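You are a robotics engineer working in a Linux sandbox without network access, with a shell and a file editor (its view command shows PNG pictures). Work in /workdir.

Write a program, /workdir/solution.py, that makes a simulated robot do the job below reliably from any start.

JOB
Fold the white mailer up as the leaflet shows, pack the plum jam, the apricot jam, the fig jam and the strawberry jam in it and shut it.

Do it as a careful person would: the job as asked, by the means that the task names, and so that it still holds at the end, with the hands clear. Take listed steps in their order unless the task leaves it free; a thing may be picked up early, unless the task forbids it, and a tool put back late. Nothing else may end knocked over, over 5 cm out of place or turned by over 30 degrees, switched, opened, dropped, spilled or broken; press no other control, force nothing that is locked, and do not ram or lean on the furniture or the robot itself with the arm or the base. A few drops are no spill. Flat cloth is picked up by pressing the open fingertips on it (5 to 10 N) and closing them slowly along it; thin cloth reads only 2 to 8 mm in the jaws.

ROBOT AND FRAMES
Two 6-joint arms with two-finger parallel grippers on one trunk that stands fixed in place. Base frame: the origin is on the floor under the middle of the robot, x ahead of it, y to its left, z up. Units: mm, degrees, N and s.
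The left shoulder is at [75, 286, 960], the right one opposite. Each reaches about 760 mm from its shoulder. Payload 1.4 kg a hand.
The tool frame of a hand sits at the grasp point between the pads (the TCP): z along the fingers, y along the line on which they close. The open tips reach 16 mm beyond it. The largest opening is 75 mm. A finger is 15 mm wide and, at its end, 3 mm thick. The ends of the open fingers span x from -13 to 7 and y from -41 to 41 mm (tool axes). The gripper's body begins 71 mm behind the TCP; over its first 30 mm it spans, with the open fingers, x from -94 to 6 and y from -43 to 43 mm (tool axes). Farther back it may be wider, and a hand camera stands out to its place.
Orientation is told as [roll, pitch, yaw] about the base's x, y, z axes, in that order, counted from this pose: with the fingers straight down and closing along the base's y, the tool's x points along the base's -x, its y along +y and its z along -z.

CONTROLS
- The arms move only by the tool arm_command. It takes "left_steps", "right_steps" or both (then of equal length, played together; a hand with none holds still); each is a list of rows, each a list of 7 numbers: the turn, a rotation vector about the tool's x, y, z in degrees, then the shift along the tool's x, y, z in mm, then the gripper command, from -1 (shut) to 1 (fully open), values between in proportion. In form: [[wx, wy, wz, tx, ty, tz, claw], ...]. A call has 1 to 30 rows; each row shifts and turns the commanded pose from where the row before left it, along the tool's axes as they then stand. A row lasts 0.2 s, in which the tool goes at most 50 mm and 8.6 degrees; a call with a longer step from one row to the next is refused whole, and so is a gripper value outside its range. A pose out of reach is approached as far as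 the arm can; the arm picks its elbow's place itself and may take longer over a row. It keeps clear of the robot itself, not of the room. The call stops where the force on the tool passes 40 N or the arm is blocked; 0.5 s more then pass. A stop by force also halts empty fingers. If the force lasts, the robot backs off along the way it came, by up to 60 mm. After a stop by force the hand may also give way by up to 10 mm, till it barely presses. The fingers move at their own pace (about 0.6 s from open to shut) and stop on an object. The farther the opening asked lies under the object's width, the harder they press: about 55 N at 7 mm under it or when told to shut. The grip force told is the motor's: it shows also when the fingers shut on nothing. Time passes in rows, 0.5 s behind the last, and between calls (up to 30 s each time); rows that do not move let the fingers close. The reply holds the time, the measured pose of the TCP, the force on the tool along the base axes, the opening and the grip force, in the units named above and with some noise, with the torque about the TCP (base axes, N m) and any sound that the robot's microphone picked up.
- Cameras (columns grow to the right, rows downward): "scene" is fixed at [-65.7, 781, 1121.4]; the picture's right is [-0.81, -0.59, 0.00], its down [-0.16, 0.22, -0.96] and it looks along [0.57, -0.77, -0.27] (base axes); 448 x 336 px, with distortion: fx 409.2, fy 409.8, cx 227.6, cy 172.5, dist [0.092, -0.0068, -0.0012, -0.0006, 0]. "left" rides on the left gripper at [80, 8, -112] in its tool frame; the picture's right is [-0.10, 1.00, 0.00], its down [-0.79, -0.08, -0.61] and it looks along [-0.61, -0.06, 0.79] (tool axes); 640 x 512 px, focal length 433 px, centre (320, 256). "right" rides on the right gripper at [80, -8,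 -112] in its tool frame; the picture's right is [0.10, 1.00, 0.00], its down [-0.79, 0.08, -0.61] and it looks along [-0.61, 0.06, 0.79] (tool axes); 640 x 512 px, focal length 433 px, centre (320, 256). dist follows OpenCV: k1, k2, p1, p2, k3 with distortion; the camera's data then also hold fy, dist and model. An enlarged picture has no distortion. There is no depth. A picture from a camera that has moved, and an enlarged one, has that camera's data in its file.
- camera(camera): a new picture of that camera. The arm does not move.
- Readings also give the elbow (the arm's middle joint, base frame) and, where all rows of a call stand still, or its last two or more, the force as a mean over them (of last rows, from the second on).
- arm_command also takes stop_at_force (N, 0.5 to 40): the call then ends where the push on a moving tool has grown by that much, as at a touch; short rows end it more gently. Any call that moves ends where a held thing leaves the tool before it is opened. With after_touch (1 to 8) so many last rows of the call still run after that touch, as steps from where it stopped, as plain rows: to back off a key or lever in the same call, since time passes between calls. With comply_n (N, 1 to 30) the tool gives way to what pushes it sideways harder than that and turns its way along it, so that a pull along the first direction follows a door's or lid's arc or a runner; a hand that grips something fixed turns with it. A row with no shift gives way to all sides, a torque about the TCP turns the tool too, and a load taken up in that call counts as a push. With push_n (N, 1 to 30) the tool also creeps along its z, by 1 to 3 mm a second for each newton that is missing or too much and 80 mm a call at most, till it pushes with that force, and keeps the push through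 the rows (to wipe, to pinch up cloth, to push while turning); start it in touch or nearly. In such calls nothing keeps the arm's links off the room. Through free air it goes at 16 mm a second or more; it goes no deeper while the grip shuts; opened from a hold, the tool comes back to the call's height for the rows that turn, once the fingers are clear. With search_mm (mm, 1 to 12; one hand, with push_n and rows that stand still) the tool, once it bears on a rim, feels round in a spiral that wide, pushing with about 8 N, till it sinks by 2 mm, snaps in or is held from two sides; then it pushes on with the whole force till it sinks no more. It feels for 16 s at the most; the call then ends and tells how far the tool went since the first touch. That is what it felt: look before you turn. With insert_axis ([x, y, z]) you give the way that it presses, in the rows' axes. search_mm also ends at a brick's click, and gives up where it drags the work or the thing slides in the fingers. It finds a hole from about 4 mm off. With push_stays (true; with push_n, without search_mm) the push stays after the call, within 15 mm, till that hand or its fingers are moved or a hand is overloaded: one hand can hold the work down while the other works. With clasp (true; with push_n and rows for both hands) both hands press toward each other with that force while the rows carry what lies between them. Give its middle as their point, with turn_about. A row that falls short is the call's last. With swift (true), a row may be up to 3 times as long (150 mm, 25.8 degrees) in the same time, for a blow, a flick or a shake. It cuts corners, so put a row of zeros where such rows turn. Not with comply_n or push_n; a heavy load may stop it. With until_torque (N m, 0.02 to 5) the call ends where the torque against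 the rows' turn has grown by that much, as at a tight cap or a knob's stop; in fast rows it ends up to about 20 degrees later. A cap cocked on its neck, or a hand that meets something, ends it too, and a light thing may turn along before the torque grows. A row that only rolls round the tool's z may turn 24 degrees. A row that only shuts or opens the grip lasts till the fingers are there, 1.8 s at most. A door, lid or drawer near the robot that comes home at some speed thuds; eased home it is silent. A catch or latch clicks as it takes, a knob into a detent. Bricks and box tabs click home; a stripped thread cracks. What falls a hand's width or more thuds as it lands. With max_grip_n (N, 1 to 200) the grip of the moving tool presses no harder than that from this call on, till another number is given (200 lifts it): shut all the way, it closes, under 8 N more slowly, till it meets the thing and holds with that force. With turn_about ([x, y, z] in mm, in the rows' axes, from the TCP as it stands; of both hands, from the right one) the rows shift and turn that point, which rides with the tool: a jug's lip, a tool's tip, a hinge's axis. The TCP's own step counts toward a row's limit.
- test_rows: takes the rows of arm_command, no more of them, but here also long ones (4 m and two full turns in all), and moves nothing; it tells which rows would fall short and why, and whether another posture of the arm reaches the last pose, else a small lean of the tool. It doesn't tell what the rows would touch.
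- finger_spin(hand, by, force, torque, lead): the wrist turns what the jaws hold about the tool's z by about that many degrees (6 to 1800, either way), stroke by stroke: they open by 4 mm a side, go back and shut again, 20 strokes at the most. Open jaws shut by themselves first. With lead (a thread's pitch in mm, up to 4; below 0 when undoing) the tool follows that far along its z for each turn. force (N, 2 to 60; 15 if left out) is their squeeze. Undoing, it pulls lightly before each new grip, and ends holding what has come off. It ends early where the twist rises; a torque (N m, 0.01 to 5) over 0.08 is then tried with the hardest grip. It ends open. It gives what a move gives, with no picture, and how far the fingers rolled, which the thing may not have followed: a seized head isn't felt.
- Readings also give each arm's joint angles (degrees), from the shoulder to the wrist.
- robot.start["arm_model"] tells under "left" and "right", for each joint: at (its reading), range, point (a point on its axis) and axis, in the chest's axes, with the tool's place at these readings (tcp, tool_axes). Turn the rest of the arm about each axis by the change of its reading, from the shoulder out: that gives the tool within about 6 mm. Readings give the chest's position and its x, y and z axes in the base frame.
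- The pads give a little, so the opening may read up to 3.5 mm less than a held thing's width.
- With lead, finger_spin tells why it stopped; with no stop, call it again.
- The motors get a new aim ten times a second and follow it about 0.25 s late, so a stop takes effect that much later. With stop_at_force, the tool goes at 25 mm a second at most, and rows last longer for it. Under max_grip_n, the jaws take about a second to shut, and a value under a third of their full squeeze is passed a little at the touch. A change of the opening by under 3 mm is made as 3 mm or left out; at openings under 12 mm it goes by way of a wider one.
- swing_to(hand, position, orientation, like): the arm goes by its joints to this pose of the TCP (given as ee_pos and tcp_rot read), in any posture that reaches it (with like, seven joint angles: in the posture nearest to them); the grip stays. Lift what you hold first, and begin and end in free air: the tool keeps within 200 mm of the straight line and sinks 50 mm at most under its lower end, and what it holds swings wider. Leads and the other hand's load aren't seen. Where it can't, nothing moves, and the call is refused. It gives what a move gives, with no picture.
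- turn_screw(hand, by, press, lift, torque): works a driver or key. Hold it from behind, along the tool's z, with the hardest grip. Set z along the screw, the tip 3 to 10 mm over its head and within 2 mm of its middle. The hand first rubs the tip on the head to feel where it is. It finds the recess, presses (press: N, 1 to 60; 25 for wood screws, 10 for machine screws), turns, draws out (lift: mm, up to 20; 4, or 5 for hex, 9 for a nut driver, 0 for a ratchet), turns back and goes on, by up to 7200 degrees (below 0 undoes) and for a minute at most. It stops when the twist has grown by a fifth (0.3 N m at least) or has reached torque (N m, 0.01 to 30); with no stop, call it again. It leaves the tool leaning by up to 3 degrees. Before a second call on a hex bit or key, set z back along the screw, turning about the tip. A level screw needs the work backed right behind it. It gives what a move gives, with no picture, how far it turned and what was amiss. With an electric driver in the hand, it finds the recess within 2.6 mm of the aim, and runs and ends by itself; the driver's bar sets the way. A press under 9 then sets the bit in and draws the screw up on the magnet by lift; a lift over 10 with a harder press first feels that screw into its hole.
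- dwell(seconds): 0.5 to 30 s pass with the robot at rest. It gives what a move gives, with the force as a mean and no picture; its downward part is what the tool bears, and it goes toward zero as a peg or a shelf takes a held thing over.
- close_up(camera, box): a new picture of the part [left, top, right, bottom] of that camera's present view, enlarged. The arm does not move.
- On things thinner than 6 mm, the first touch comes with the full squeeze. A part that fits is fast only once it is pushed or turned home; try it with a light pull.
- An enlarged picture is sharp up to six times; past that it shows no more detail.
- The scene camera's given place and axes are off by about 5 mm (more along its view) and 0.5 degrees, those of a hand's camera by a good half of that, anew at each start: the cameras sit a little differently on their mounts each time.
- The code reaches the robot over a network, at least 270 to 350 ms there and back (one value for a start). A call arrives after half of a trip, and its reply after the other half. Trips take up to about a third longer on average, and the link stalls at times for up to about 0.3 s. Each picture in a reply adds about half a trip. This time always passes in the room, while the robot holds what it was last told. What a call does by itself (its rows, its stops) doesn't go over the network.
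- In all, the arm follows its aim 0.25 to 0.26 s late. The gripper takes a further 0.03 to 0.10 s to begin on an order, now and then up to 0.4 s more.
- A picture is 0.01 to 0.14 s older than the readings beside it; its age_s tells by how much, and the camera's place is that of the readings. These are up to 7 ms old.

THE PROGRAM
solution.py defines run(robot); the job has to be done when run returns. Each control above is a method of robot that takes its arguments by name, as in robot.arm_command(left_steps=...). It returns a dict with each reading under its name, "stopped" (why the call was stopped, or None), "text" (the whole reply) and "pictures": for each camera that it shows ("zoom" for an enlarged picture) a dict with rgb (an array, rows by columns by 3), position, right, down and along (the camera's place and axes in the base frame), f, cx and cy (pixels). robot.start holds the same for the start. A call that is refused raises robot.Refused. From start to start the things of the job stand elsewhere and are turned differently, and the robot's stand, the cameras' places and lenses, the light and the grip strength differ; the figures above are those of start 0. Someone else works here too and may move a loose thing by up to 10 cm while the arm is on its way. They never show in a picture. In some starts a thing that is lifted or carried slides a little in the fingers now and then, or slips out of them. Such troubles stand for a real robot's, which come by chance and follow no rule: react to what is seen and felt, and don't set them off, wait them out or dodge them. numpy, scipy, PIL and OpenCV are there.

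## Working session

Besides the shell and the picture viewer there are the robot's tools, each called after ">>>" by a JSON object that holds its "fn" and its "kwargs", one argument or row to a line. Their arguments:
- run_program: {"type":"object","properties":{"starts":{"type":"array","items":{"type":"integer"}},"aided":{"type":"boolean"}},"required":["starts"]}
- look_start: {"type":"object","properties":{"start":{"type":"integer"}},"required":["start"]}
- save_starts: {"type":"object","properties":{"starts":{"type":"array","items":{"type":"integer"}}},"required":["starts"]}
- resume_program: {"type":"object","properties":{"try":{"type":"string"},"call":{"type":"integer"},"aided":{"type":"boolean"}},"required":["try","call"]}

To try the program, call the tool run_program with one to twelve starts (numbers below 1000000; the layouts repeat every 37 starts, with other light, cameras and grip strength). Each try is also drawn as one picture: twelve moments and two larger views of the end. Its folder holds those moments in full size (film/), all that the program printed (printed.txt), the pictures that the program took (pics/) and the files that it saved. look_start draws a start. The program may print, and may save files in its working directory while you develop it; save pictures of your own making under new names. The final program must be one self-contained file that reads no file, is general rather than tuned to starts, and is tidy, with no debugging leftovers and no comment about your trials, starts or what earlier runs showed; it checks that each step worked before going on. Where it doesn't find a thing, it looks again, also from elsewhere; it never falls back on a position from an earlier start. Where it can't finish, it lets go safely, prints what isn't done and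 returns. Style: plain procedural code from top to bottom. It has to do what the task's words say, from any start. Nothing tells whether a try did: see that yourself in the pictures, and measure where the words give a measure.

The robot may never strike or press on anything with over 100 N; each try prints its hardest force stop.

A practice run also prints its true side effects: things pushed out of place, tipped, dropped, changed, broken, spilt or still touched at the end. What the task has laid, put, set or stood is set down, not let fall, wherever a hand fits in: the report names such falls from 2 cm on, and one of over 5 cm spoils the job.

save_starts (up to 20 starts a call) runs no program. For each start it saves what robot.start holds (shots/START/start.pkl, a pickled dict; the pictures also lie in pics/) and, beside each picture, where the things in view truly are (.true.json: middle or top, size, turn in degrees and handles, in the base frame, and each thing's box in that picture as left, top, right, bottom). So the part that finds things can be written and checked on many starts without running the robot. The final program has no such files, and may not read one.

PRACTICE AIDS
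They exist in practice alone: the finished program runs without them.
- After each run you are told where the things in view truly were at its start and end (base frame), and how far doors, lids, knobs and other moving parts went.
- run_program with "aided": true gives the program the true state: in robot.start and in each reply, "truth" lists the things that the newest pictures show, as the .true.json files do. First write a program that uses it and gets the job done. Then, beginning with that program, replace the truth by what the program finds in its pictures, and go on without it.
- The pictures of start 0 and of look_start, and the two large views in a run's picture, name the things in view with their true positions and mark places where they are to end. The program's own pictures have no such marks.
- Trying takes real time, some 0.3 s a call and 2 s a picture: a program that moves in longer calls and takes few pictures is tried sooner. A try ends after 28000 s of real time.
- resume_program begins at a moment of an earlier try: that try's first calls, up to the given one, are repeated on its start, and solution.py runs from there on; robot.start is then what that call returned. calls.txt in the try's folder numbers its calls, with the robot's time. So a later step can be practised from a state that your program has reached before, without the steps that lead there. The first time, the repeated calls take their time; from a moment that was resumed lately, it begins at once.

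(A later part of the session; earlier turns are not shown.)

```bash
cd /workdir && sed -n 1,270p src/g_fold.py
```

```text
# ---------------------------------------------------------------- creasing flaps that lie flat
# A crease keeps about 0.6 of what it is bent beyond 14 degrees, so a flap has to go far past upright to stay upright.

def plan_jaws(hand, name, keys):
    """Plans a stroke in which one fingertip pins the card inside a crease while the jaws tilt about it."""
    crease, out, _ = FLAPS[name]
    way = heading(out)

    def point(option, inside, tilt, grip, z=0, press=0, shut=False, share=1):
        flip, slant = option
        aside = {'tuck': -30 * flip, 'front': -30}.get(name, 0)
        pivot = np.array([crease[0], crease[1] + aside, CARD + z + 4 * abs(sin(slant))]) - inside * way
        axes = rot(tilt * heading(out - 90)) @ rot(slant * way) @ tool_axes(out + 90 * flip)
        result = at(pivot, axes, grip, flip, [0, 0, -press], shut)
        result.off[1] *= share
        return result

    options = [(abs(slant) / 6, (flip, slant)) for flip in (1, -1) for slant in range(-35, 36, 5)]
    return easiest(hand, point, options, lambda P: [P(*key) for key in keys])


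def plan_lift(hand, name):
    depth, tilt = FLAPS[name][2], 46 if name[0] == 'inner' else 54
    plan = plan_jaws(hand, name, [(65 - depth, -6, 75, 0, 16), (7, -6, 75, 70), (7, tilt, depth), (7, tilt, 75, 8)])
    plan.tilt = tilt
    return plan


def lift_flap(plan, name, attempt):
    """Hooks the free edge of a flat flap with one fingertip and swings it up, so that it keeps standing off the table."""
    hand, J, (crease, out, depth) = plan.hand, plan.point, FLAPS[name]
    bias, press = ((-2.6, 16), (-4, 16), (-3.2, 20), (-5, 18), (-1.5, 16))[attempt % 5]
    wide, near = 65 - depth, depth + 5

    def hooked(angle, force):
        return J(inside, bias + angle, np.hypot(span - (depth - 1) * (1 - cos(angle)), (depth - 1) * sin(angle)), 0, force, True)

    approach(hand, lambda: J(wide, -6, 75, 70))
    doubt(FOLD[name], 25)
    move(hand, [J(wide, -6, 75, 20), J(wide, -6, 75, 5), J(wide, -6, 75, 3.5, 4, share=-1)], 12, 0, 9)
    for sweep in (15, 22):
        move(hand, [J(sweep, -6, near, 3, 4, share=-1)] * 2, 12, 1)
        inside = near / 2 - (fingertips(hand) - world([*crease, 0])) @ heading(S.x[BOX[2]] + out)
        if inside > 6:
            break
    move(hand, [J(inside, bias, near, -1, press, share=0.4)] * 2, 12, 0)
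    span, tilt = gap(hand), bias + 14
    move(hand, [hooked(angle, press) for angle in (0, 0, 0.7, 1.5, 2.2, 3, 4, 6, 9, 14)], 10)
    if gap(hand) > depth - 8 and squeeze(hand) > 3:
        inside, span, tilt = inside + gap(hand) - span, gap(hand), plan.tilt
        move(hand, [hooked(angle, 20) for angle in np.linspace(16, tilt - bias, 8)], 10, 2, 12)
    span = gap(hand)
    move(hand, [J(inside, tilt, span, 3), J(inside, tilt, min(span + 14, 75), 4), J(inside, tilt, 75, 8), J(inside - 4, tilt / 2, 75, 30),
                J(inside - 4, 0, 75, 70)], 10, 2, 200)
    check(hand, {name: 0.45 * tilt * (span > depth - 12)})


def plan_fold(hand, name, angle):
    depth = FLAPS[name][2]
    inside = 69 - depth * cos(angle)
    return plan_jaws(hand, name, [(inside, -1, 75, 0, 18), (inside, -1, 75, depth * sin(angle) + 45), (inside, 54, 50), (inside, 54, 8)])


def fold_flap(plan, name):
    """Gets a fingertip behind a flap that stands off the table and shuts the jaws over it.

    The tuck flap is folded less than the others: its spring against the front wall is what keeps the lid shut.
    """
    hand, J, depth, start = plan.hand, plan.point, FLAPS[name][2], fold(name)
    inside, height = 69 - depth * cos(start), depth * sin(start)
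    most = 54 if name != 'tuck' else 47 if start < 50 else 49
    last_grip = 7 if name != 'tuck' else inside * cos(most) + 4.5
    approach(hand, lambda: J(inside, -1, 75, height + 45))
    doubt(FOLD[name], 35)
    arc = []
    for angle in np.arange(start + 2, 170, 4):
        edge = np.array([inside + depth * cos(angle), depth * sin(angle)])
        reach = np.sqrt(max(edge @ edge - height ** 2, 100))
        tilt = np.degrees(np.arctan2(edge[1], edge[0]) - np.arctan2(height, reach))
        if tilt > most:
            break
        arc.append(J(inside, tilt, min(reach - 4, 75), 0, 20))
    move(hand, [J(inside, -1, 75, 15), J(inside, -1, 75, -2), J(inside, 1, 75, 0, 18)] + [J(inside, 1, 66, 0, 18)] * 2 + arc, 12, 0, 10)
    move(hand, [J(inside, most, grip, 0, 17) for grip in np.linspace(max(reach - 6, last_grip), last_grip, 12)], 10, 3, 200)
    move(hand, [J(inside, most, last_grip + 23, 0, 10), J(inside, most - 15, 60, 0, 4), J(inside, 20, 75, 4), J(inside, 0, 75, 85)], 10, 2)
    check(hand, {name: 23 + most})


def plan_press(hand, name):
    depth = FLAPS[name][2]
    inside = min(depth + 6, 68 - depth * cos(fold(name)))
    plan = plan_jaws(hand, name, [(inside, 0, 75, 0, 16), (inside, 0, 75, depth + 30), (inside, 25, inside), (inside, 34, 36)])
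    plan.inside = inside
    return plan


def press_flap(plan, name):
    """Presses a standing flap down nearly flat on its panel, after which it stays upright."""
    hand, J, depth, inside = plan.hand, plan.point, FLAPS[name][2], plan.inside
    approach(hand, lambda: J(inside, 0, 75, depth + 30))
    doubt(FOLD[name], 25)
    move(hand, [J(inside, 0, 75, 15), J(inside, 0, 75, -2), J(inside, 3, 75, 0, 16)], 12)
    arc = [J(inside, 12, inside + 8, 0, 18), J(inside, 25, inside + 2, 0, 20)]
    for angle in np.linspace(125, 168, 9):
        radius = np.interp(angle, [125, 170], [0.6 * inside, depth - 11])
        du, dz = inside + radius * cos(angle) + 2 * sin(angle), radius * sin(angle) - 2 * cos(angle) - 1.4
        arc.append(J(inside, np.degrees(np.arctan2(dz, du)), np.hypot(du, dz) - 1, 0, 24, share=angle <= 140))
    move(hand, arc, 10, 4)
    move(hand, [J(inside, 30, 35, 0, 14), J(inside, 25, inside, 0, 6), J(inside, 8, 75, 2), J(inside - 5, 0, 75, depth + 35)], 14, 2)
    S.pressed.add(name)
    check(hand, {name: 92})


def next_stroke(hand, name, attempt):
    """The planner and the stroke that take a flap one step further."""
    if fold(name) < 13:
        return lambda: plan_lift(hand, name), partial(lift_flap, name=name, attempt=attempt)
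    if fold(name) < 60 or name not in WINGS:
        return lambda: plan_fold(hand, name, fold(name)), partial(fold_flap, name=name)
    return lambda: plan_press(hand, name), partial(press_flap, name=name)


def raise_handle(attempt):
    """Works on the flap that is best within reach, to drag the blank by. If none is, slides the blank nearer."""
    def merit(choice):
        score = min(next_stroke(*choice, attempt)[0]().score, plan_fold(*choice, 25).score, 9)
        return score + 6 * (fold(choice[1]) >= 13) + 2 * (choice[0] == 'left') + 2 * (choice[1] in WINGS)

    choice = max(product(SIDE, [*WINGS, 'front', 'tuck']), key=merit)
    if merit(choice) < 4:
        return slide(np.array([max(365, S.edge + 45), 195]))
    planner, stroke = next_stroke(*choice, attempt)
    stroke(planner())


def raise_flap(name, least, usual):
    """Works on a flap till it stays at this angle or more; a wing also till it has been pressed."""
    def stroke(attempt):
        planner, work = next_stroke('left', name, attempt)
        work(placed_for(usual, planner))

    until(lambda: fold(name) >= least and (name in S.pressed or name not in WINGS), stroke, 'a flap could not be raised', 16)


def crease_flaps():
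    """Creases what cannot be backed up later: the lid's wings and tuck, and the inner walls."""
    until(handles, raise_handle, 'no flap could be raised', 12)
    for name in sorted(WINGS, key=fold, reverse=True):
        raise_flap(name, 84, (365, 195, 12))
    for name in (('inner', 1), ('inner', -1)):
        raise_flap(name, 13, (385, 200, 8))
    raise_flap('tuck', 60, (360, 185, 62))


# ---------------------------------------------------------------- the front and the back wall

def plan_hold(hand, options, grip, press, worker):
    """Plans how a hand presses the floor down with its fingertips, clear of the working hand."""
    def point(option, z=0, force=0):
        return at([*option[0], CARD + z], tool_axes(*option[1:]), grip, 0, [0, 0, -force])

    plan = easiest(hand, point, options, lambda P: [P(0, press), P(100)], worker)
    plan.press = press
    return plan


def hold_down(plan):
    hand, P = plan.hand, plan.point
    approach(hand, lambda: P(100))
    move(hand, [P(12), P(-2), P(0, plan.press)], 15)
    S.holding[hand] = S.aim[hand]


def with_holder(plan, holder):
    plan.holder, plan.score = holder, min(plan.score, holder.score + 3)
    return plan


def let_go(hand):
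    """Lifts the holding hand straight up."""
    point = S.holding.pop(hand)
    move(hand, [shifted(point, 4 * UP), shifted(point, 100 * UP)], 15)


def plan_front_wall():
    def point(option, angle, force=0, up=0):
        place = [-57.5 - 48 * cos(angle) - 2 * sin(angle), -25, 1.4 + 48 * sin(angle) - 1.4 * cos(angle) + up]
        return at(place, tool_axes(*option), 0, 0, [force * sin(angle), 0, force * cos(angle)])

    options = [(abs(lean - 25) / 4 + toward / 10, (yaw, toward, lean)) for yaw in (90, 0, -90) for toward in (0, 15, 30, 45) for lean in (15, 25, 35)]
    plan = easiest('right', point, options, lambda P: [P(50, up=60), P(50), P(110), P(165)])
    azimuth = outward('left', world([60, 50, 0])) - S.x[BOX[2]]
    options = [(lean / 8 + abs(yaw) / 30 + abs(toward) / 30 + cost, (spot, azimuth + yaw, azimuth + toward, lean))
               for cost, spot in ((0, (42, 55)), (1, (85, 50))) for yaw in range(-90, 91, 30) for toward in range(-60, 61, 30) for lean in (10, 20, 30, 40)]
    return with_holder(plan, plan_hold('left', options, 0, 20, plan.bulk))


def raise_front_wall(_):
    """Presses the front wall far inward, so that it stays upright; that bends its ears back."""
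    plan = placed_for((390, 160, 22), plan_front_wall)
    P = plan.point
    hold_down(plan.holder)
    approach('right', lambda: P(50, up=60))
    doubt(FOLD['front'], 25)
    for s in (1, -1):
        expect(FOLD['front ear', s], -40, 15)
    move('right', [P(50), P(75, 1), P(100, 3), P(120, 4), P(135, 5)], 12)
    for angle, force in ((145, 6), (153, 8), (160, 10), (163, 13), (163, 16)):
        move('right', [P(angle, force)], 6, 4)
    move('right', [P(163, 16)] * 6 + [P(150, 3), P(120), P(90), P(60), P(60, up=60)], 12, 2)
    let_go('left')
    check('right', {'front': 95})


# How the back wall is swung over by the left wing: its angle, the lid's slope, how far the wrist leads that slope,
# and the push along u and z. The lead bends the lid's crease early, or wall and lid would jam in a straight line.
BACK_SWING = [(0, 0, 0, 0, 0), (10, 10, 0, 0, 1), (20, 20, 0, 0, 1), (30, 26, 0, -1, 1), (45, 33, 2, -3, 1), (60, 30, 6, -6, 1),
              (75, 22, 11, -9, 1), (90, 15, 14, -11, 0), (105, 14, 10, -9, -2), (120, 19, 3, -7, -5), (135, 26, 0, -6, -9),
              (148, 32, 0, -4, -12), (160, 36, 0, -2, -15), (166, 38, 0, -1, -18)]


def wing_point(option, s, angles, out=28, grip=2, shut=False, force=(0, 0, 0)):
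    """A way point with the jaws astride a wing, the fingertips so far out from its crease."""
    flip, slant = option
    return on(('wing', s), angles, [182, s * (76.7 + out), 0], rot(slant * UP) @ tool_axes(flip, -90 * s, 90), grip, force, shut)


def plan_back_wall():
    def point(option, back, slope, wing=45, lead=0, **more):
        result = wing_point(option, 1, {'back': back, 'lid': slope - back, ('wing', 1): wing}, **more)
        result.R = rot(lead * heading(S.x[BOX[2]] + 90)) @ result.R
        return result

    start = (fold('back'), fold('back') + fold('lid'), fold(('wing', 1)))
    plan = easiest('left', point, [(abs(slant - 10) / 2, (0, slant)) for slant in (10, 5, 15, 20)], lambda P: [P(*start, out=100, grip=40), P(*start)],
                   further=lambda P: [P(*stage[:2], lead=stage[2]) for stage in BACK_SWING[1::3]] + [P(86, 11, 72, out=95, grip=44)])
    options = [((lean - 30) / 4, ((-23, -5), 0, 0, lean)) for lean in (30, 34, 38, 42)]
    return with_holder(plan, plan_hold('right', options, 70, 22, plan.bulk))


def raise_back_wall(_):
    """Holds the lid by its left wing and drives the back wall far inward with it, so that the wall stays upright."""
    plan = placed_for((390, 160, 22), plan_back_wall)
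    G, wing = plan.point, ('wing', 1)
    hold_down(plan.holder)
    holder = S.holding['right']
    start = (fold('back'), fold('back') + fold('lid'), fold(wing))
    approach('left', lambda: G(*start, out=100, grip=40))
    move('left', [G(*start, grip=40)], 15)
    move('left', [G(*start, shut=True)], 10, 3, 200)
    if gap('left') < 1.2:
        raise Upset('the jaws missed the wing')
    doubt([FOLD['back'], FOLD['lid'], FOLD[wing]], 35)
    for s in (1, -1):
        expect(FOLD['back ear', s], -38, 15)
    stages = [stage for stage in BACK_SWING if stage[0] >= start[0]]
    for part in (stages[:-8], stages[-8:-4], stages[-4:-1], stages[-1:] * 8):
        if part:
            braced = aim((holder.p, holder.R), holder.grip, holder.force - part[-1][3] * heading(S.x[BOX[2]]))
            way = [G(back, slope, lead=lead, shut=True, force=(du, 0, dz)) for back, slope, lead, du, dz in part]
            drive({'left': way, 'right': [braced]}, 12)
            if np.linalg.norm(true_pose('left')[0] - S.aim['left'].p) > 34:
                raise Upset('the back wall has jammed')
    back_up = [G(back, slope, shut=True) for back, slope in ((150, 36), (135, 36), (120, 32), (100, 22))] + [G(86, 11, 68, shut=True)]
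    drive({'left': back_up, 'right': [holder]}, 12)
    move('left', [G(86, 11, 72, grip=44)] * 2 + [G(86, 11, 76, out=95, grip=44)], 12, 2)
    let_go('right')
    for name, angle in (('back', 84), ('lid', -74), (wing, 69), ('front', 81)):
        expect(FOLD[name], angle, 8)
    survey('left', ['back', 'lid'])
```

```bash
cd /workdir && sed -n 271,510p src/g_fold.py
```

```text
# ---------------------------------------------------------------- the sides

PACKING_PLACE = (400, 100, 52)


def plan_ear(hand, wall):
    """Plans how one fingertip sweeps an ear in round the wall's end and the jaws pinch it to the wall."""
    s, k, name = SIDE[hand], 1 if wall == 'back' else -1, (wall + ' ear', SIDE[hand])

    def point(option, du, dv, grip, low=0, force=(0, 0), up=0):
        flip, yaw, roll, lean = option
        z = 33 - 21 * low
        axes = rot([0, 12 * k * low, 0]) @ tool_axes(90 * s * flip + yaw, -90 * s + yaw, lean - (16 if flip > 0 else 2) * low) @ rot(roll * UP)
        place = [k * (57.5 + z * cos(fold(wall)) / sin(fold(wall)) + du), s * (84.8 + dv), z + up]
        return at(place, axes, grip, k * s * flip, [k * force[0], s * force[1], 0])

    behind = max(52 * sin(-fold(name)), 0) + 14
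    options = [(abs(yaw) / 4 + abs(roll) / 4 + abs(lean - 44) / 3, (flip, yaw, roll, lean))
               for flip in (1, -1) for yaw in range(-15, 16, 5) for roll in (-10, -5, 0, 5, 10) for lean in (36, 40, 44, 48)]
    plan = easiest(hand, point, options, lambda P: [P(behind, 55, 15, 1, up=20), P(behind, 26, 15, 1), P(-20, 28, 40, 1), P(-33, 2, 54),
                                                    P(-26, -22, 44), P(-9, -22, 10), P(-30, 60, 54, up=60)])
    plan.name = name
    return plan


def fold_ear(plan):
    hand, P = plan.hand, plan.point

    def swept(angle, grip, force=0.0, low=0.0, radius=33):
        return P(3 * cos(angle) - radius * sin(angle), radius * cos(angle) + 2 * sin(angle), grip, low, (-force * cos(angle), -force * sin(angle)))

    approach(hand, lambda: P(-30, 60, 54, up=70))
    behind = max(52 * sin(-fold(plan.name)), 0) + 14
    doubt(FOLD[plan.name], 40)
    move(hand, [P(behind, 60, 15, 1, up=70), P(behind, 55, 15, 1, up=20), P(behind, 26, 15, 1)], 15)
    move(hand, [P(8, 32, 20, 1, (-3, 0))] + [swept(angle, grip, 3, 1, 35) for angle, grip in ((15, 28), (30, 36), (45, 44))], 10)
    move(hand, [swept(angle, grip, 3 + angle / 40, low) for angle, grip, low in ((60, 50, 0.6), (75, 54, 0.25), (90, 54, 0))], 10)
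    move(hand, [swept(angle, grip, 3 + angle / 30) for angle, grip in ((105, 51), (120, 45), (133, 38))], 8)
    move(hand, [P(-20, -22, 25, 0, (0, -5)), P(-14, -22, 17, 0, (0, -3)), P(-9, -22, 11, 0, (0, -2))], 6, 3)
    move(hand, [P(-22, -22, 36), swept(120, 50), swept(90, 54), swept(65, 54, radius=36), P(-30, 60, 54, up=20), P(-30, 60, 54, up=70)], 10, 2)
    check(hand, {plan.name: 92})


def wall_point(s, slant, v, z, grip, lean=0, force=(0, 0), u=36, finger=-1):
    """A way point at a side wall with the jaws across it, told for the fingertip nearer the middle; the hand comes from the front."""
    return at([u, s * v, z], rot([-s * lean, 0, 0]) @ tool_axes(0, 0, slant), grip, finger * s, [0, s * force[0], force[1]])


def palm_point(s, z, grip, u=36, press=0):
    """The jaws astride the rolled side wall, so slanted that the palm between them bears on its top."""
    point = wall_point(s, 50, 89 - grip, z, grip, 0, (0, -press), u)
    point.off = np.array([6, 0, -66.0])
    return point


def plan_roll(hand):
    s = SIDE[hand]
    keys = [(230, 5, 0, 15), (195, 25, 0, 30), (150, 80, 0, 45), (92, 100, 0, 45), (56, 80, 50, 40), (52, 52, 42, 18), (77, 24, 14),
            (170, 110, 60, 30)]
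    return easiest(hand, partial(wall_point, s), [(abs(slant - 25) / 5, slant) for slant in range(10, 41, 5)],
                   lambda P: [P(*key) for key in keys], further=lambda P: [palm_point(s, 18, 10, press=25), palm_point(s, 90, 36, 0)])


def roll_over(plan):
    """Swings the outer wall up and rolls the inner wall over the ears, till the jaws are astride both."""
    hand, P, outer = plan.hand, plan.point, ('outer', SIDE[plan.hand])
    approach(hand, lambda: P(170, 110, 60, 30))
    start = fold(outer)
    doubt([FOLD[name, SIDE[hand]] for name in ('outer', 'top', 'inner')], 35)
    if start < 20:
        move(hand, [P(230, 50, 0, 15), P(230, 12, 0, 15), P(230, 5, 0, 15)], 15, 2)
        move(hand, [P(212, 5, 0, 20), P(206, 6, 0, 22)], 8)
        arc = [P(88.2 + radius * cos(angle), radius * sin(angle), 0, lean, (-sin(angle), cos(angle))) for angle, radius, lean in (
            (8, 114, 26), (14, 110, 32), (22, 104, 38), (30, 100, 45), (45, 100, 45), (60, 100, 45), (75, 100, 45), (88, 100, 45))]
        move(hand, arc[:3], 8)
        move(hand, arc[3:] + [P(70, 90, 40, 45, (-2, -1))], 10, 0)
    else:
        move(hand, [P(175, 60, 75, 48, finger=1), P(160, 30, 75, 48, finger=1)], 15)
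        move(hand, [P(90.2 + 45 * cos(angle), 45 * sin(angle) - 2, 75, 48, finger=1) for angle in np.linspace(max(start - 12, 25), 88, 6)], 10)
    move(hand, [P(*key) for key in ((56, 80, 50, 40, (-2, -2)), (50, 68, 48, 30, (-2, -3)), (52, 52, 42, 18, (-2, -3)),
                                    (58, 36, 36, 10, (-2, -2)), (64, 26, 29, 5, (-2, -1)))], 8)
    move(hand, [P(71, 28, 20), P(76, 33, 13), P(77, 36, 11)], 4, 2)


def press_wall(hand, u, grip, presses):
    """Bears on the rolled wall harder and harder, rocking a little, till a click is heard that was not heard before."""
    clicked = S.clicked
    try:
        for k, press in enumerate(presses):
            move(hand, [palm_point(SIDE[hand], 19, grip, u + 3 * (-1) ** k * (press > 12), press)], 5, 2)
            if S.clicked != clicked or felt(hand) > 32:
                break
    except Upset:
        pass


def latch(hand):
    """Pinches the rolled wall just so far that its tabs are over their slots, and presses it home.

    Where the tabs have caught on the floor short of the slots, the jaws comb the inner wall up to free them.
    """
    W, pinch = partial(palm_point, SIDE[hand]), 8.6
    for u in (30, 26, 34, 30, 24, 36, 30):
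        move(hand, [W(30, 14, u)], 6, 2, 200)
        if not S.clicked:
            set_jaws(hand, pinch)
            if gap(hand) > 10.6:
                move(hand, [W(30, 22, u), W(24, 22, u), W(30, 15, u), W(40, pinch, u)], 4, 5)
            miss = gap(hand) - 9.5
            if -0.5 < miss < 0.7:
                press_wall(hand, u, pinch, (4, 10, 16, 21, 25, 28, 30, 30, 32))
            pinch -= np.clip(miss, -0.7, 0.7)
            set_jaws(hand, 14)
        if S.clicked:
            press_wall(hand, u, 14, (12, 22, 28, 28))
            break
    move(hand, [W(22, 14, 30), W(24, 20, 30), W(26, 30, 30), W(45, 36, 20), W(90, 36, 0)], 10)


def plan_wall_grip(hand, worker):
    """Plans how a hand holds the mailer by the finished side wall, tilted a little to keep the other side down."""
    def point(slant, back, grip, shut=False):
        result = wall_point(SIDE[hand], slant, 85, 26 + back * cos(slant), grip, -1.5, (0, -4 * shut), 25 - back * sin(slant), 0)
        result.shut = shut
        return result

    return easiest(hand, point, [(abs(slant - 42) / 5, slant) for slant in range(22, 51, 4)], lambda P: [P(90, 36)], worker, lambda P: [P(0, 10)])


def grip_wall(plan):
    hand, P = plan.hand, plan.point
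    approach(hand, lambda: P(90, 36))
    move(hand, [P(0, 36)], 12)
    move(hand, [P(0, 9, True)], 12, 5, 25)
    if not 5 < gap(hand) < 14:
        raise Upset('the jaws missed the side wall')
    S.holding[hand] = S.aim[hand]


def plan_side(hand):
    plans = [plan_roll(hand)]
    for wall in ('back', 'front'):
        if plans[-1].score <= -15:
            return plans[-1]
        plans.append(plan_ear(hand, wall))
    plan = SimpleNamespace(score=min(plan.score for plan in plans), bulk=np.vstack([plan.bulk for plan in plans]))
    if hand == 'left':
        return with_holder(plan, plan_wall_grip('right', plan.bulk))
    options = [(abs(lean - 25) / 8 + abs(yaw) / 10, ((0, v), flip + yaw, yaw - 90, lean))
               for v in (62, 50) for flip in (90, -90) for yaw in (0, -15, 15, -30, 30) for lean in (5, 15, 25, 35, 42)]
    return with_holder(plan, plan_hold('left', options, 50, 22, plan.bulk))


def close_side(hand, _):
    """Folds the two ears of the hand's own side in and locks the side wall over them, while the other hand holds the mailer."""
    s, other = SIDE[hand], OTHER[hand]
    holder = placed_for((390, 150, 10) if s > 0 else (390, 195, 0), lambda: plan_side(hand), 30).holder
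    (grip_wall if s > 0 else hold_down)(holder)
    for _ in range(5):
        walls = [wall for wall in ('front', 'back') if fold((wall + ' ear', s)) < 84]
        if not walls or fold(('outer', s)) > 20:
            break
        fold_ear(plan_ear(hand, walls[0]))
    else:
        raise Upset('an ear does not stay in')
    S.clicked = False
    roll_over(plan_roll(hand))
    latch(hand)
    clicked, parts = S.clicked, ['front', 'back', *((part, s) for part in ('front ear', 'back ear', 'outer', 'top', 'inner'))]
    for name in parts if clicked else ():
        expect(FOLD[name], 90, 1)
    for name, sprung in (('outer', 45), ('top', 37), ('inner', 75)) if not clicked else ():
        expect(FOLD[name, s], sprung, 20)
    park(hand)
    if s > 0:
        S.holding.pop(other)
        move(other, [holder.point(0, 36)] * 3 + [holder.point(90, 36)], 12, 1, 200)
    else:
        let_go(other)
    check(other, {('outer', s): fold(('outer', s))})
    if clicked and fold(('outer', s)) > 82:
        for name in parts:
            expect(FOLD[name], 90, 0)
            S.locked.add(name)


def plan_square(s):
    """Plans how a wing that has come to lean outward is bent so far inward that it springs back to upright."""
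    start = fold(('wing', s))
    peak = start + 16 + (94 - start) / 0.6

    def point(option, angle, **more):
        return wing_point(option, s, {('wing', s): angle}, **more)

    options = [(abs(slant) / 6, (flip, slant)) for flip in (0, 180) for slant in range(-36, 37, 6)]
    plan = max((easiest(hand, point, options, lambda P: [P(start, out=90, grip=40), P(start), P(peak), P(90, out=90, grip=40)])
                for hand in SIDE), key=lambda plan: plan.score)
    plan.start, plan.peak = start, peak
    return plan


def square_wing(s, _):
    plan = placed_for(PACKING_PLACE, lambda: plan_square(s), 105)
    hand, P, start, peak = plan.hand, plan.point, plan.start, plan.peak
    approach(hand, lambda: P(start, out=90, grip=40))
    move(hand, [P(start, grip=40)], 15)
    move(hand, [P(start, shut=True)], 10, 3, 200)
    doubt(FOLD['wing', s], 25)
    move(hand, [P(angle, shut=True) for angle in [*np.linspace(start, peak, 6), peak, peak, (peak + 90) / 2, 90]], 10)
    move(hand, [P(90, grip=40)] * 2 + [P(90, out=90, grip=40)], 12, 2)
    check(hand, {('wing', s): 90})


def square_wings():
    """Sees to it that the lid's wings will go inside the side walls."""
    for name in [*WINGS, 'tuck']:
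        doubt(FOLD[name], 8)
    until(lambda: max(map(spread, WINGS)) < 5, lambda _: survey('left', WINGS), 'the lid cannot be made out')
    for s in (1, -1):
        until(lambda: fold(('wing', s)) > 84, partial(square_wing, s), 'a wing of the lid leans outward')


def fold_up():
    crease_flaps()
    raise_flap('front', 64, (360, 185, 62))
    until(lambda: fold('front') > 81, raise_front_wall, 'the front wall does not stay up')
    until(lambda: fold('back') > 74, raise_back_wall, 'the back wall does not stay up')
    for hand in ('right', 'left'):
        until(lambda: ('outer', SIDE[hand]) in S.locked, partial(close_side, hand), f'the {hand} side wall is not locked')
    square_wings()
```

```bash
cd /workdir && cat src/h_pack.py
```

```text
# ---------------------------------------------------------------- packing

def jar_point(place, R, grip, shut):
    """A way point with the pads round this point of a jar's axis."""
    return aim((place - R @ [-3, 0, 6], R), grip, shut=shut)


def seat_point(slant, seat, z, grip=44, shut=True):
    """The jar over its seat in the mailer; on its way down it keeps off the back wall."""
    u = seat[0] - 12 * (seat[0] > 0 and z > 15)
    return jar_point(world([u, seat[1], CARD + 31 + z]), box_frame(S.x)[1] @ tool_axes(0, 0, slant), grip, shut)


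def plan_packing():
    seats = easiest('right', seat_point, [(abs(slant - 22) / 4, slant) for slant in range(14, 35, 4)],
                    lambda P: [P(seat, z) for seat in SEATS for z in (0, 80)])
    return SimpleNamespace(score=min(seats.score, plan_lid().score + 5))


def plan_jar(jar, seat):
    def point(option, z, grip=44, shut=True):
        azimuth = outward('right', jar) + option[1]
        return jar_point(jar + (z - 15) * UP, tool_axes(azimuth, azimuth, option[0]), grip, shut)

    options = [(abs(slant - 22) / 4 + abs(yaw) / 15, (slant, yaw)) for slant in range(14, 47, 4) for yaw in (0, -20, 20, -40, 40)]
    return easiest('right', point, options, lambda P: [P(0, 62), P(80, 62)],
                   further=lambda P: [seat_point(P.args[0][0], seat, z) for z in (0, 80)])


def holds_jar():
    return 38 < gap('right') < 50


def set_down(point):
    """Lowers the jar by point(height) till something bears it, and opens the jaws."""
    move('right', [point(14)], 12, 2)
    free = S.reading['right_contact_force'][2]
    for z in (10, 7, 4, 1, -1.5, -4, -6.5):
        move('right', [point(z)], 4, 2)
        if S.reading['right_contact_force'][2] > free + 7:
            break
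    S.carrying = False
    move('right', [point(z + 1, 54, False)], 15, 2, 200)
    move('right', [point(14, 54, False), point(75, 54, False)], 15, 2)


def carry(source, target, travel):
    """Takes the jar at source(0) and, after travel, sets it down at target(0); if that fails it puts the jar back."""
    move('right', [source(45, 62, False), source(0, 62, False)], 15, 1, 200)
    move('right', [source(0)], 15, 3, 35)
    if not holds_jar():
        raise Upset('the jaws missed the jar')
    S.carrying = True
    try:
        move('right', [source(80)], 15, 0)
        travel()
        if not holds_jar():
            raise Upset('the jar has slipped out')
        move('right', [target(70), target(16)], 12, 0)
        set_down(target)
    except Upset:
        if S.carrying and holds_jar():
            move('right', [shifted(S.aim['right'], UP * max(source(80).p[2] - S.aim['right'].p[2], 0))], 15)
            go('right', source(80))
            set_down(source)
        raise
    finally:
        S.carrying = False


def free_spot():
    """A bare place on the table that is handy for the right arm."""
    spots = np.array(list(product(np.arange(S.edge + 60, 600, 15), S.tray[0][1] + np.arange(-30, 300, 15), [TABLE])))
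    gaps = np.minimum(to_things(spots), cdist(spots, card_points(S.x)).min(axis=1) - 30)
    return spots[np.argmax(np.minimum(gaps, 75) - np.abs(np.linalg.norm(spots[:, :2] - [60, -300], axis=1) - 400) / 5)]


def stand_up(jar):
    """Grips a lying jar aslant from its lid's end and stands it on a free spot.

    Where the hand cannot get at that end, it lays the jar on the spot with the lid turned toward the arm.
    """
    spot, S.fetching = free_spot(), jar[:2]

    def lying(azimuth):
        return rot(azimuth * UP) @ rot([0, 90, 0])

    def source(option, z, grip=44, shut=True):
        flip, slant, roll, _ = option
        R = lying(jar[3]) @ rot(roll * UP) @ tool_axes(flip, 0, slant)
        return jar_point(jar[:3] + 3 * heading(jar[3]) + (z + 2) * UP, R, grip, shut)

    def target(option, z, grip=44, shut=True):
        flip, slant, _, turn = option
        azimuth = outward('right', spot) + turn
        axes, height = (rot(azimuth * UP), 26) if slant < 60 else (lying(azimuth + 180), 24)
        return jar_point(spot + (height + z) * UP, axes @ tool_axes(flip, 0, slant), grip, shut)

    options = [(10 * (slant > 60) + abs(roll) / 15 + abs(turn) / 45, (flip, slant, roll, turn)) for flip in (0, 180)
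               for slant in (42, 48, 54, 70, 90, 110, 128) for roll in range(-45, 46, 15) for turn in range(-90, 91, 30)]
    plan = easiest('right', source, options, lambda P: [P(0, 62), P(80, 62), target(P.args[0], 0), target(P.args[0], 80)])
    if plan.score <= -15:
        raise Unfinished('a fallen jar cannot be reached')
    go('right', shifted(plan.point(35, 75, False), -45 * plan.point(0).R[:, 2]), rest=2)
    score, seen = lying_near(look('right'), jar, 15, 15)
    if score > 0.4:
        jar[:] = seen
    carry(plan.point, partial(target, plan.option), lambda: go('right', target(plan.option, 80)))


def gather_jars():
    """Finds the jars that are not packed yet, and stands up one that has fallen over."""
    check_seats()
    for _ in range(4):
        views = find_jars()
        if len(S.jars) >= len(S.free):
            return
        stand_up(find_fallen_jar(views))
    raise Unfinished('a fallen jar cannot be stood up')


def pack_jar(_):
    """Takes the farthest jar and stands it on the next free seat, the back row first."""
    if len(S.jars) < len(S.free):
        return gather_jars()
    if S.free == SEATS:
        placed_for(PACKING_PLACE, plan_packing, 105)
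    S.jars.sort(key=lambda jar: np.linalg.norm(jar - [60, -300]))
    S.fetching = S.jars.pop()
    jar, seat = np.array([*S.fetching, JAR_TOP]), S.free[0]
    plan = plan_jar(jar, seat)
    over_seat = partial(seat_point, plan.option[0], seat)
    park('left')
    go('right', plan.point(60, 75, False), rest=2)
    lid = lid_near(look('right'), jar)
    if lid is None:
        raise Upset('the jar is no longer there')
    jar[:] = lid
    carry(plan.point, over_seat, lambda: approach('right', lambda: over_seat(80)))
    if not lids_in(look('right'), world([*seat, 0]), 22):
        raise Upset('the jar does not stand on its seat')
    S.free = S.free[1:]
    if not S.free:
        check_seats()


def pack():
    until(lambda: not S.free, pack_jar, 'not all the jars are in the mailer', 16)


# ---------------------------------------------------------------- shutting

# Points of the frame that is printed on the outside of the lid, each with the way across its line.
FRAME = np.array([(220, v, -CARD / 2, 1, 0, 0) for v in range(-55, 56, 3)]
                 + [(u, 66 * s, -CARD / 2, 0, 1, 0) for u in range(170, 211, 4) for s in (1, -1)])

LID_POSTURES = [(abs(slant) / 5 + abs(v) / 20, (flip, slant, v)) for flip in (1, -1) for slant in range(-40, 41, 8) for v in (-20, 0, 20)]
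# How the tuck flap is pinched in and lowered behind the front wall: the lid's angle, where it is touched, and the tuck's crease.
TUCKING = [(120, 72, 70), (121, 70, 90), (123, 68, 110), (126, 66, 126), (130, 66, 135), (140, 66, 135), (150, 66, 133), (158, 66, 121)]


def lid_point(option, angle, radius, tilt=0, force=0, out=0, ahead=0, grip=75, tuck=None):
    """A way point with one fingertip on the lid, which stands at this angle to the level; 180 is shut.

    With tuck, the other fingertip is on the tuck flap and holds its crease at that angle.
    """
    flip, slant, v = option

    def along(direction):
        return np.array([cos(direction), 0, sin(direction)])

    hinge = np.array([57.5, v, 64.5])
    tip = hinge + radius * along(angle) + (1.4 + out) * along(angle - 90) + ahead * along(270 - tilt)
    if tuck is not None:
        span = hinge + 110.5 * along(angle) + np.interp(tuck, [70, 130], [44, 35]) * along(angle + tuck) + 1.4 * along(angle + tuck - 90) - tip
        tilt, grip = np.degrees(np.arctan2(span[2], -span[0])), min(np.linalg.norm(span), 75)
    return at(tip, rot([0, tilt, 0]) @ rot([slant, 0, 0]) @ tool_axes(90 * flip), grip, -flip, force * along(angle + 90))


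def plan_lid():
    start = min(90 + fold('lid'), 50)
    return easiest('left', lid_point, LID_POSTURES, lambda P: [P(start, 122, 40, 0, 9, -60), P(start, 122, 40, 0, 9, 24), P(180, 95, out=115)],
                   further=lambda P: [P(50, 112, 40, ahead=24), P(90, 92, 27), P(120, 74, tuck=52), P(158, 66, tuck=117), P(180, 95, -8)])


def frame_support(x, view):
    """How well the frame that is printed on the lid shows where this state has it."""
    steps = np.arange(-4.0, 4.1, 0.5)
    points = (FRAME[:, None, :3] + steps[:, None] * FRAME[:, None, 3:]).reshape(-1, 3)
    pixels = project(view, camera_pose(x, view), on_panels(panel_poses(x), np.full(len(points), family('lid')[0]), points))
    bright = sample(view.tones[..., 0], pixels).reshape(len(FRAME), -1)
    line = np.clip((np.minimum(bright[:, :-8], bright[:, 8:]) - bright[:, 4:-4]) / 0.1, 0, 1) * (1 - 0.25 * np.abs(steps[4:-4]))
    return np.sum((line.max(axis=1) - 0.2) * sample(view.clear, pixels).reshape(len(FRAME), -1).min(axis=1))


def check_lid():
    """Sees how far the lid is shut. That takes several views, as a lid that is shut shows few edges of its own.

    Between the views the lid counts as standing, so that the hand keeps clear of it.
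    """
    angles, scores = np.r_[-80.0:70:3, 70:94], []
    expect(FOLD['lid'], 25, 50)
    for view in views_of('left', world([0, 0, 40]), [(*posture[:3], posture[3] + 30) for posture in SURVEY]):
        expect(FOLD['lid'], 88, 40)
        if see(view):
            states = [np.where(np.arange(len(S.x)) == FOLD['lid'], angle, S.x) for angle in angles]
            scores.append([support(x, view) + 4 * frame_support(x, view) for x in states])
        if len(scores) == 3:
            return expect(FOLD['lid'], angles[np.argmax(np.sum(scores, axis=0))], 2)
        expect(FOLD['lid'], 25, 50)
    raise Upset('the lid cannot be made out')


def reopen_lid():
    """Pushes a half-open lid back by the edge of its tuck flap, which gives both creases their spring again."""
    def point(option, u, z):
        flip, slant, v = option
        return at([u, v, z], rot([0, 30, 0]) @ rot([slant, 0, 0]) @ tool_axes(90 * flip))

    P = easiest('left', point, LID_POSTURES, lambda P: [P(-105, 170), P(-105, 118)], further=lambda P: [P(55, 118), P(-40, 175)]).point
    approach('left', lambda: P(-105, 170))
    doubt([FOLD['lid'], FOLD['tuck']], 35)
    move('left', [P(-105, 118), P(55, 118), P(55, 118), P(-60, 118), P(-75, 175)], 12, 2)
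    for name, angle in (('lid', 10), ('tuck', 75)):
        expect(FOLD[name], angle, 20)
    survey('left', ['lid'])


def shut_lid(attempt):
    """Hooks the lid, swings it over, guides the tuck flap in behind the front wall and presses the lid home.

    The tuck flap loses its spring if it is pinched far, so it is pinched harder only after it has missed.
    """
    if 22 < fold('lid') < 70:
        reopen_lid()
    P, start = plan_lid().point, 90 + fold('lid')
    if start < 50:
        approach('left', lambda: P(start, 122, 40, 0, 9, -60))
        move('left', [P(start, 122, 40, 0, 9, 24), P(start, 112, 40, 0, ahead=24)], 15)
        move('left', [P(angle, 112, 40, ahead=24) for angle in np.linspace(start, 50, 5)], 12)
    else:
        approach('left', lambda: P(start, 92, np.interp(start, [60, 90, 125, 160], [38, 27, 27, -8]), 0, 12, -80))
    doubt(FOLD['lid'], 50)
    if start < 160:
        first = np.clip(start + 2, 120, 140)
        swung = [P(angle, 93, tilt) for angle, tilt in ((60, 38), (75, 32), (90, 27), (105, 26), (116, 32)) if angle > start - 15]
        move('left', swung + [P(first, 74, tuck=52)], 11)
        tucking = [P(max(angle, first), radius, tuck=tuck + 5 * attempt * (tuck > 120)) for angle, radius, tuck in TUCKING]
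        move('left', tucking[:5], 6, 3)
        move('left', tucking[5:], 6, 2)
        move('left', [P(163, 70, -17, 3, grip=51), P(167, 77, -10, 4, grip=61)], 6, 0)
    move('left', [P(170, 85, -8, 4), P(175, 92, -8, 6)], 8, 2)
    move('left', [P(181, 95, -8, 12)], 8, 3)
    move('left', [P(180, 95, -8, 0, 10), P(180, 95, -8, 0, 70), P(180, 95, 0, 0, 115)], 12, 2)
    check_lid()


def shut():
    until(lambda: fold('lid') > 88.5, shut_lid, 'the lid does not stay shut')


# ---------------------------------------------------------------- the job

def begin(robot):
    S.robot, S.reading = robot, robot.start
    begin_estimate()
    S.joints, S.way = {hand: read_joints(hand) for hand in SIDE}, {hand: np.zeros(6) for hand in SIDE}
    S.aim = {hand: aim(true_pose(hand), 75) for hand in SIDE}
    S.command, S.reckoned, S.holding, S.locked, S.pressed = {}, {}, {}, set(), set()
    S.edge, S.far, S.tray, S.jars, S.fetching = 140, 2000, None, [], np.zeros(2)
    S.free, S.carrying, S.clicked, S.pushed = SEATS, False, False, False
    for hand in SIDE:
        forget_aim(hand)


def find_things(_):
    """Finds the blank, the table's edge and the jars, and learns the errors of the arms on the way."""
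    locate(LIKELY)
    for hand in SIDE:
        calibrate(hand)
    S.edge = find_table_edge()
    S.far = max(card_points(S.x)[:, 0].max() + 25, S.edge + 445)
    find_tray()


def look_round():
    until(lambda: S.tray is not None, find_things, 'the arms cannot look round', 3)


def run(robot):
    begin(robot)
    steps = [(look_round, 'finding the things'), (fold_up, 'folding the mailer up'), (pack, 'packing the jars'), (shut, 'shutting the lid')]
    try:
        while steps:
            steps[0][0]()
            steps.pop(0)
    except (Upset, Unfinished, robot.Refused) as trouble:
        print(f'Stopped because {trouble}. Not done: ' + ', '.join(what for _, what in steps) + '.')
    clear_hands()
```

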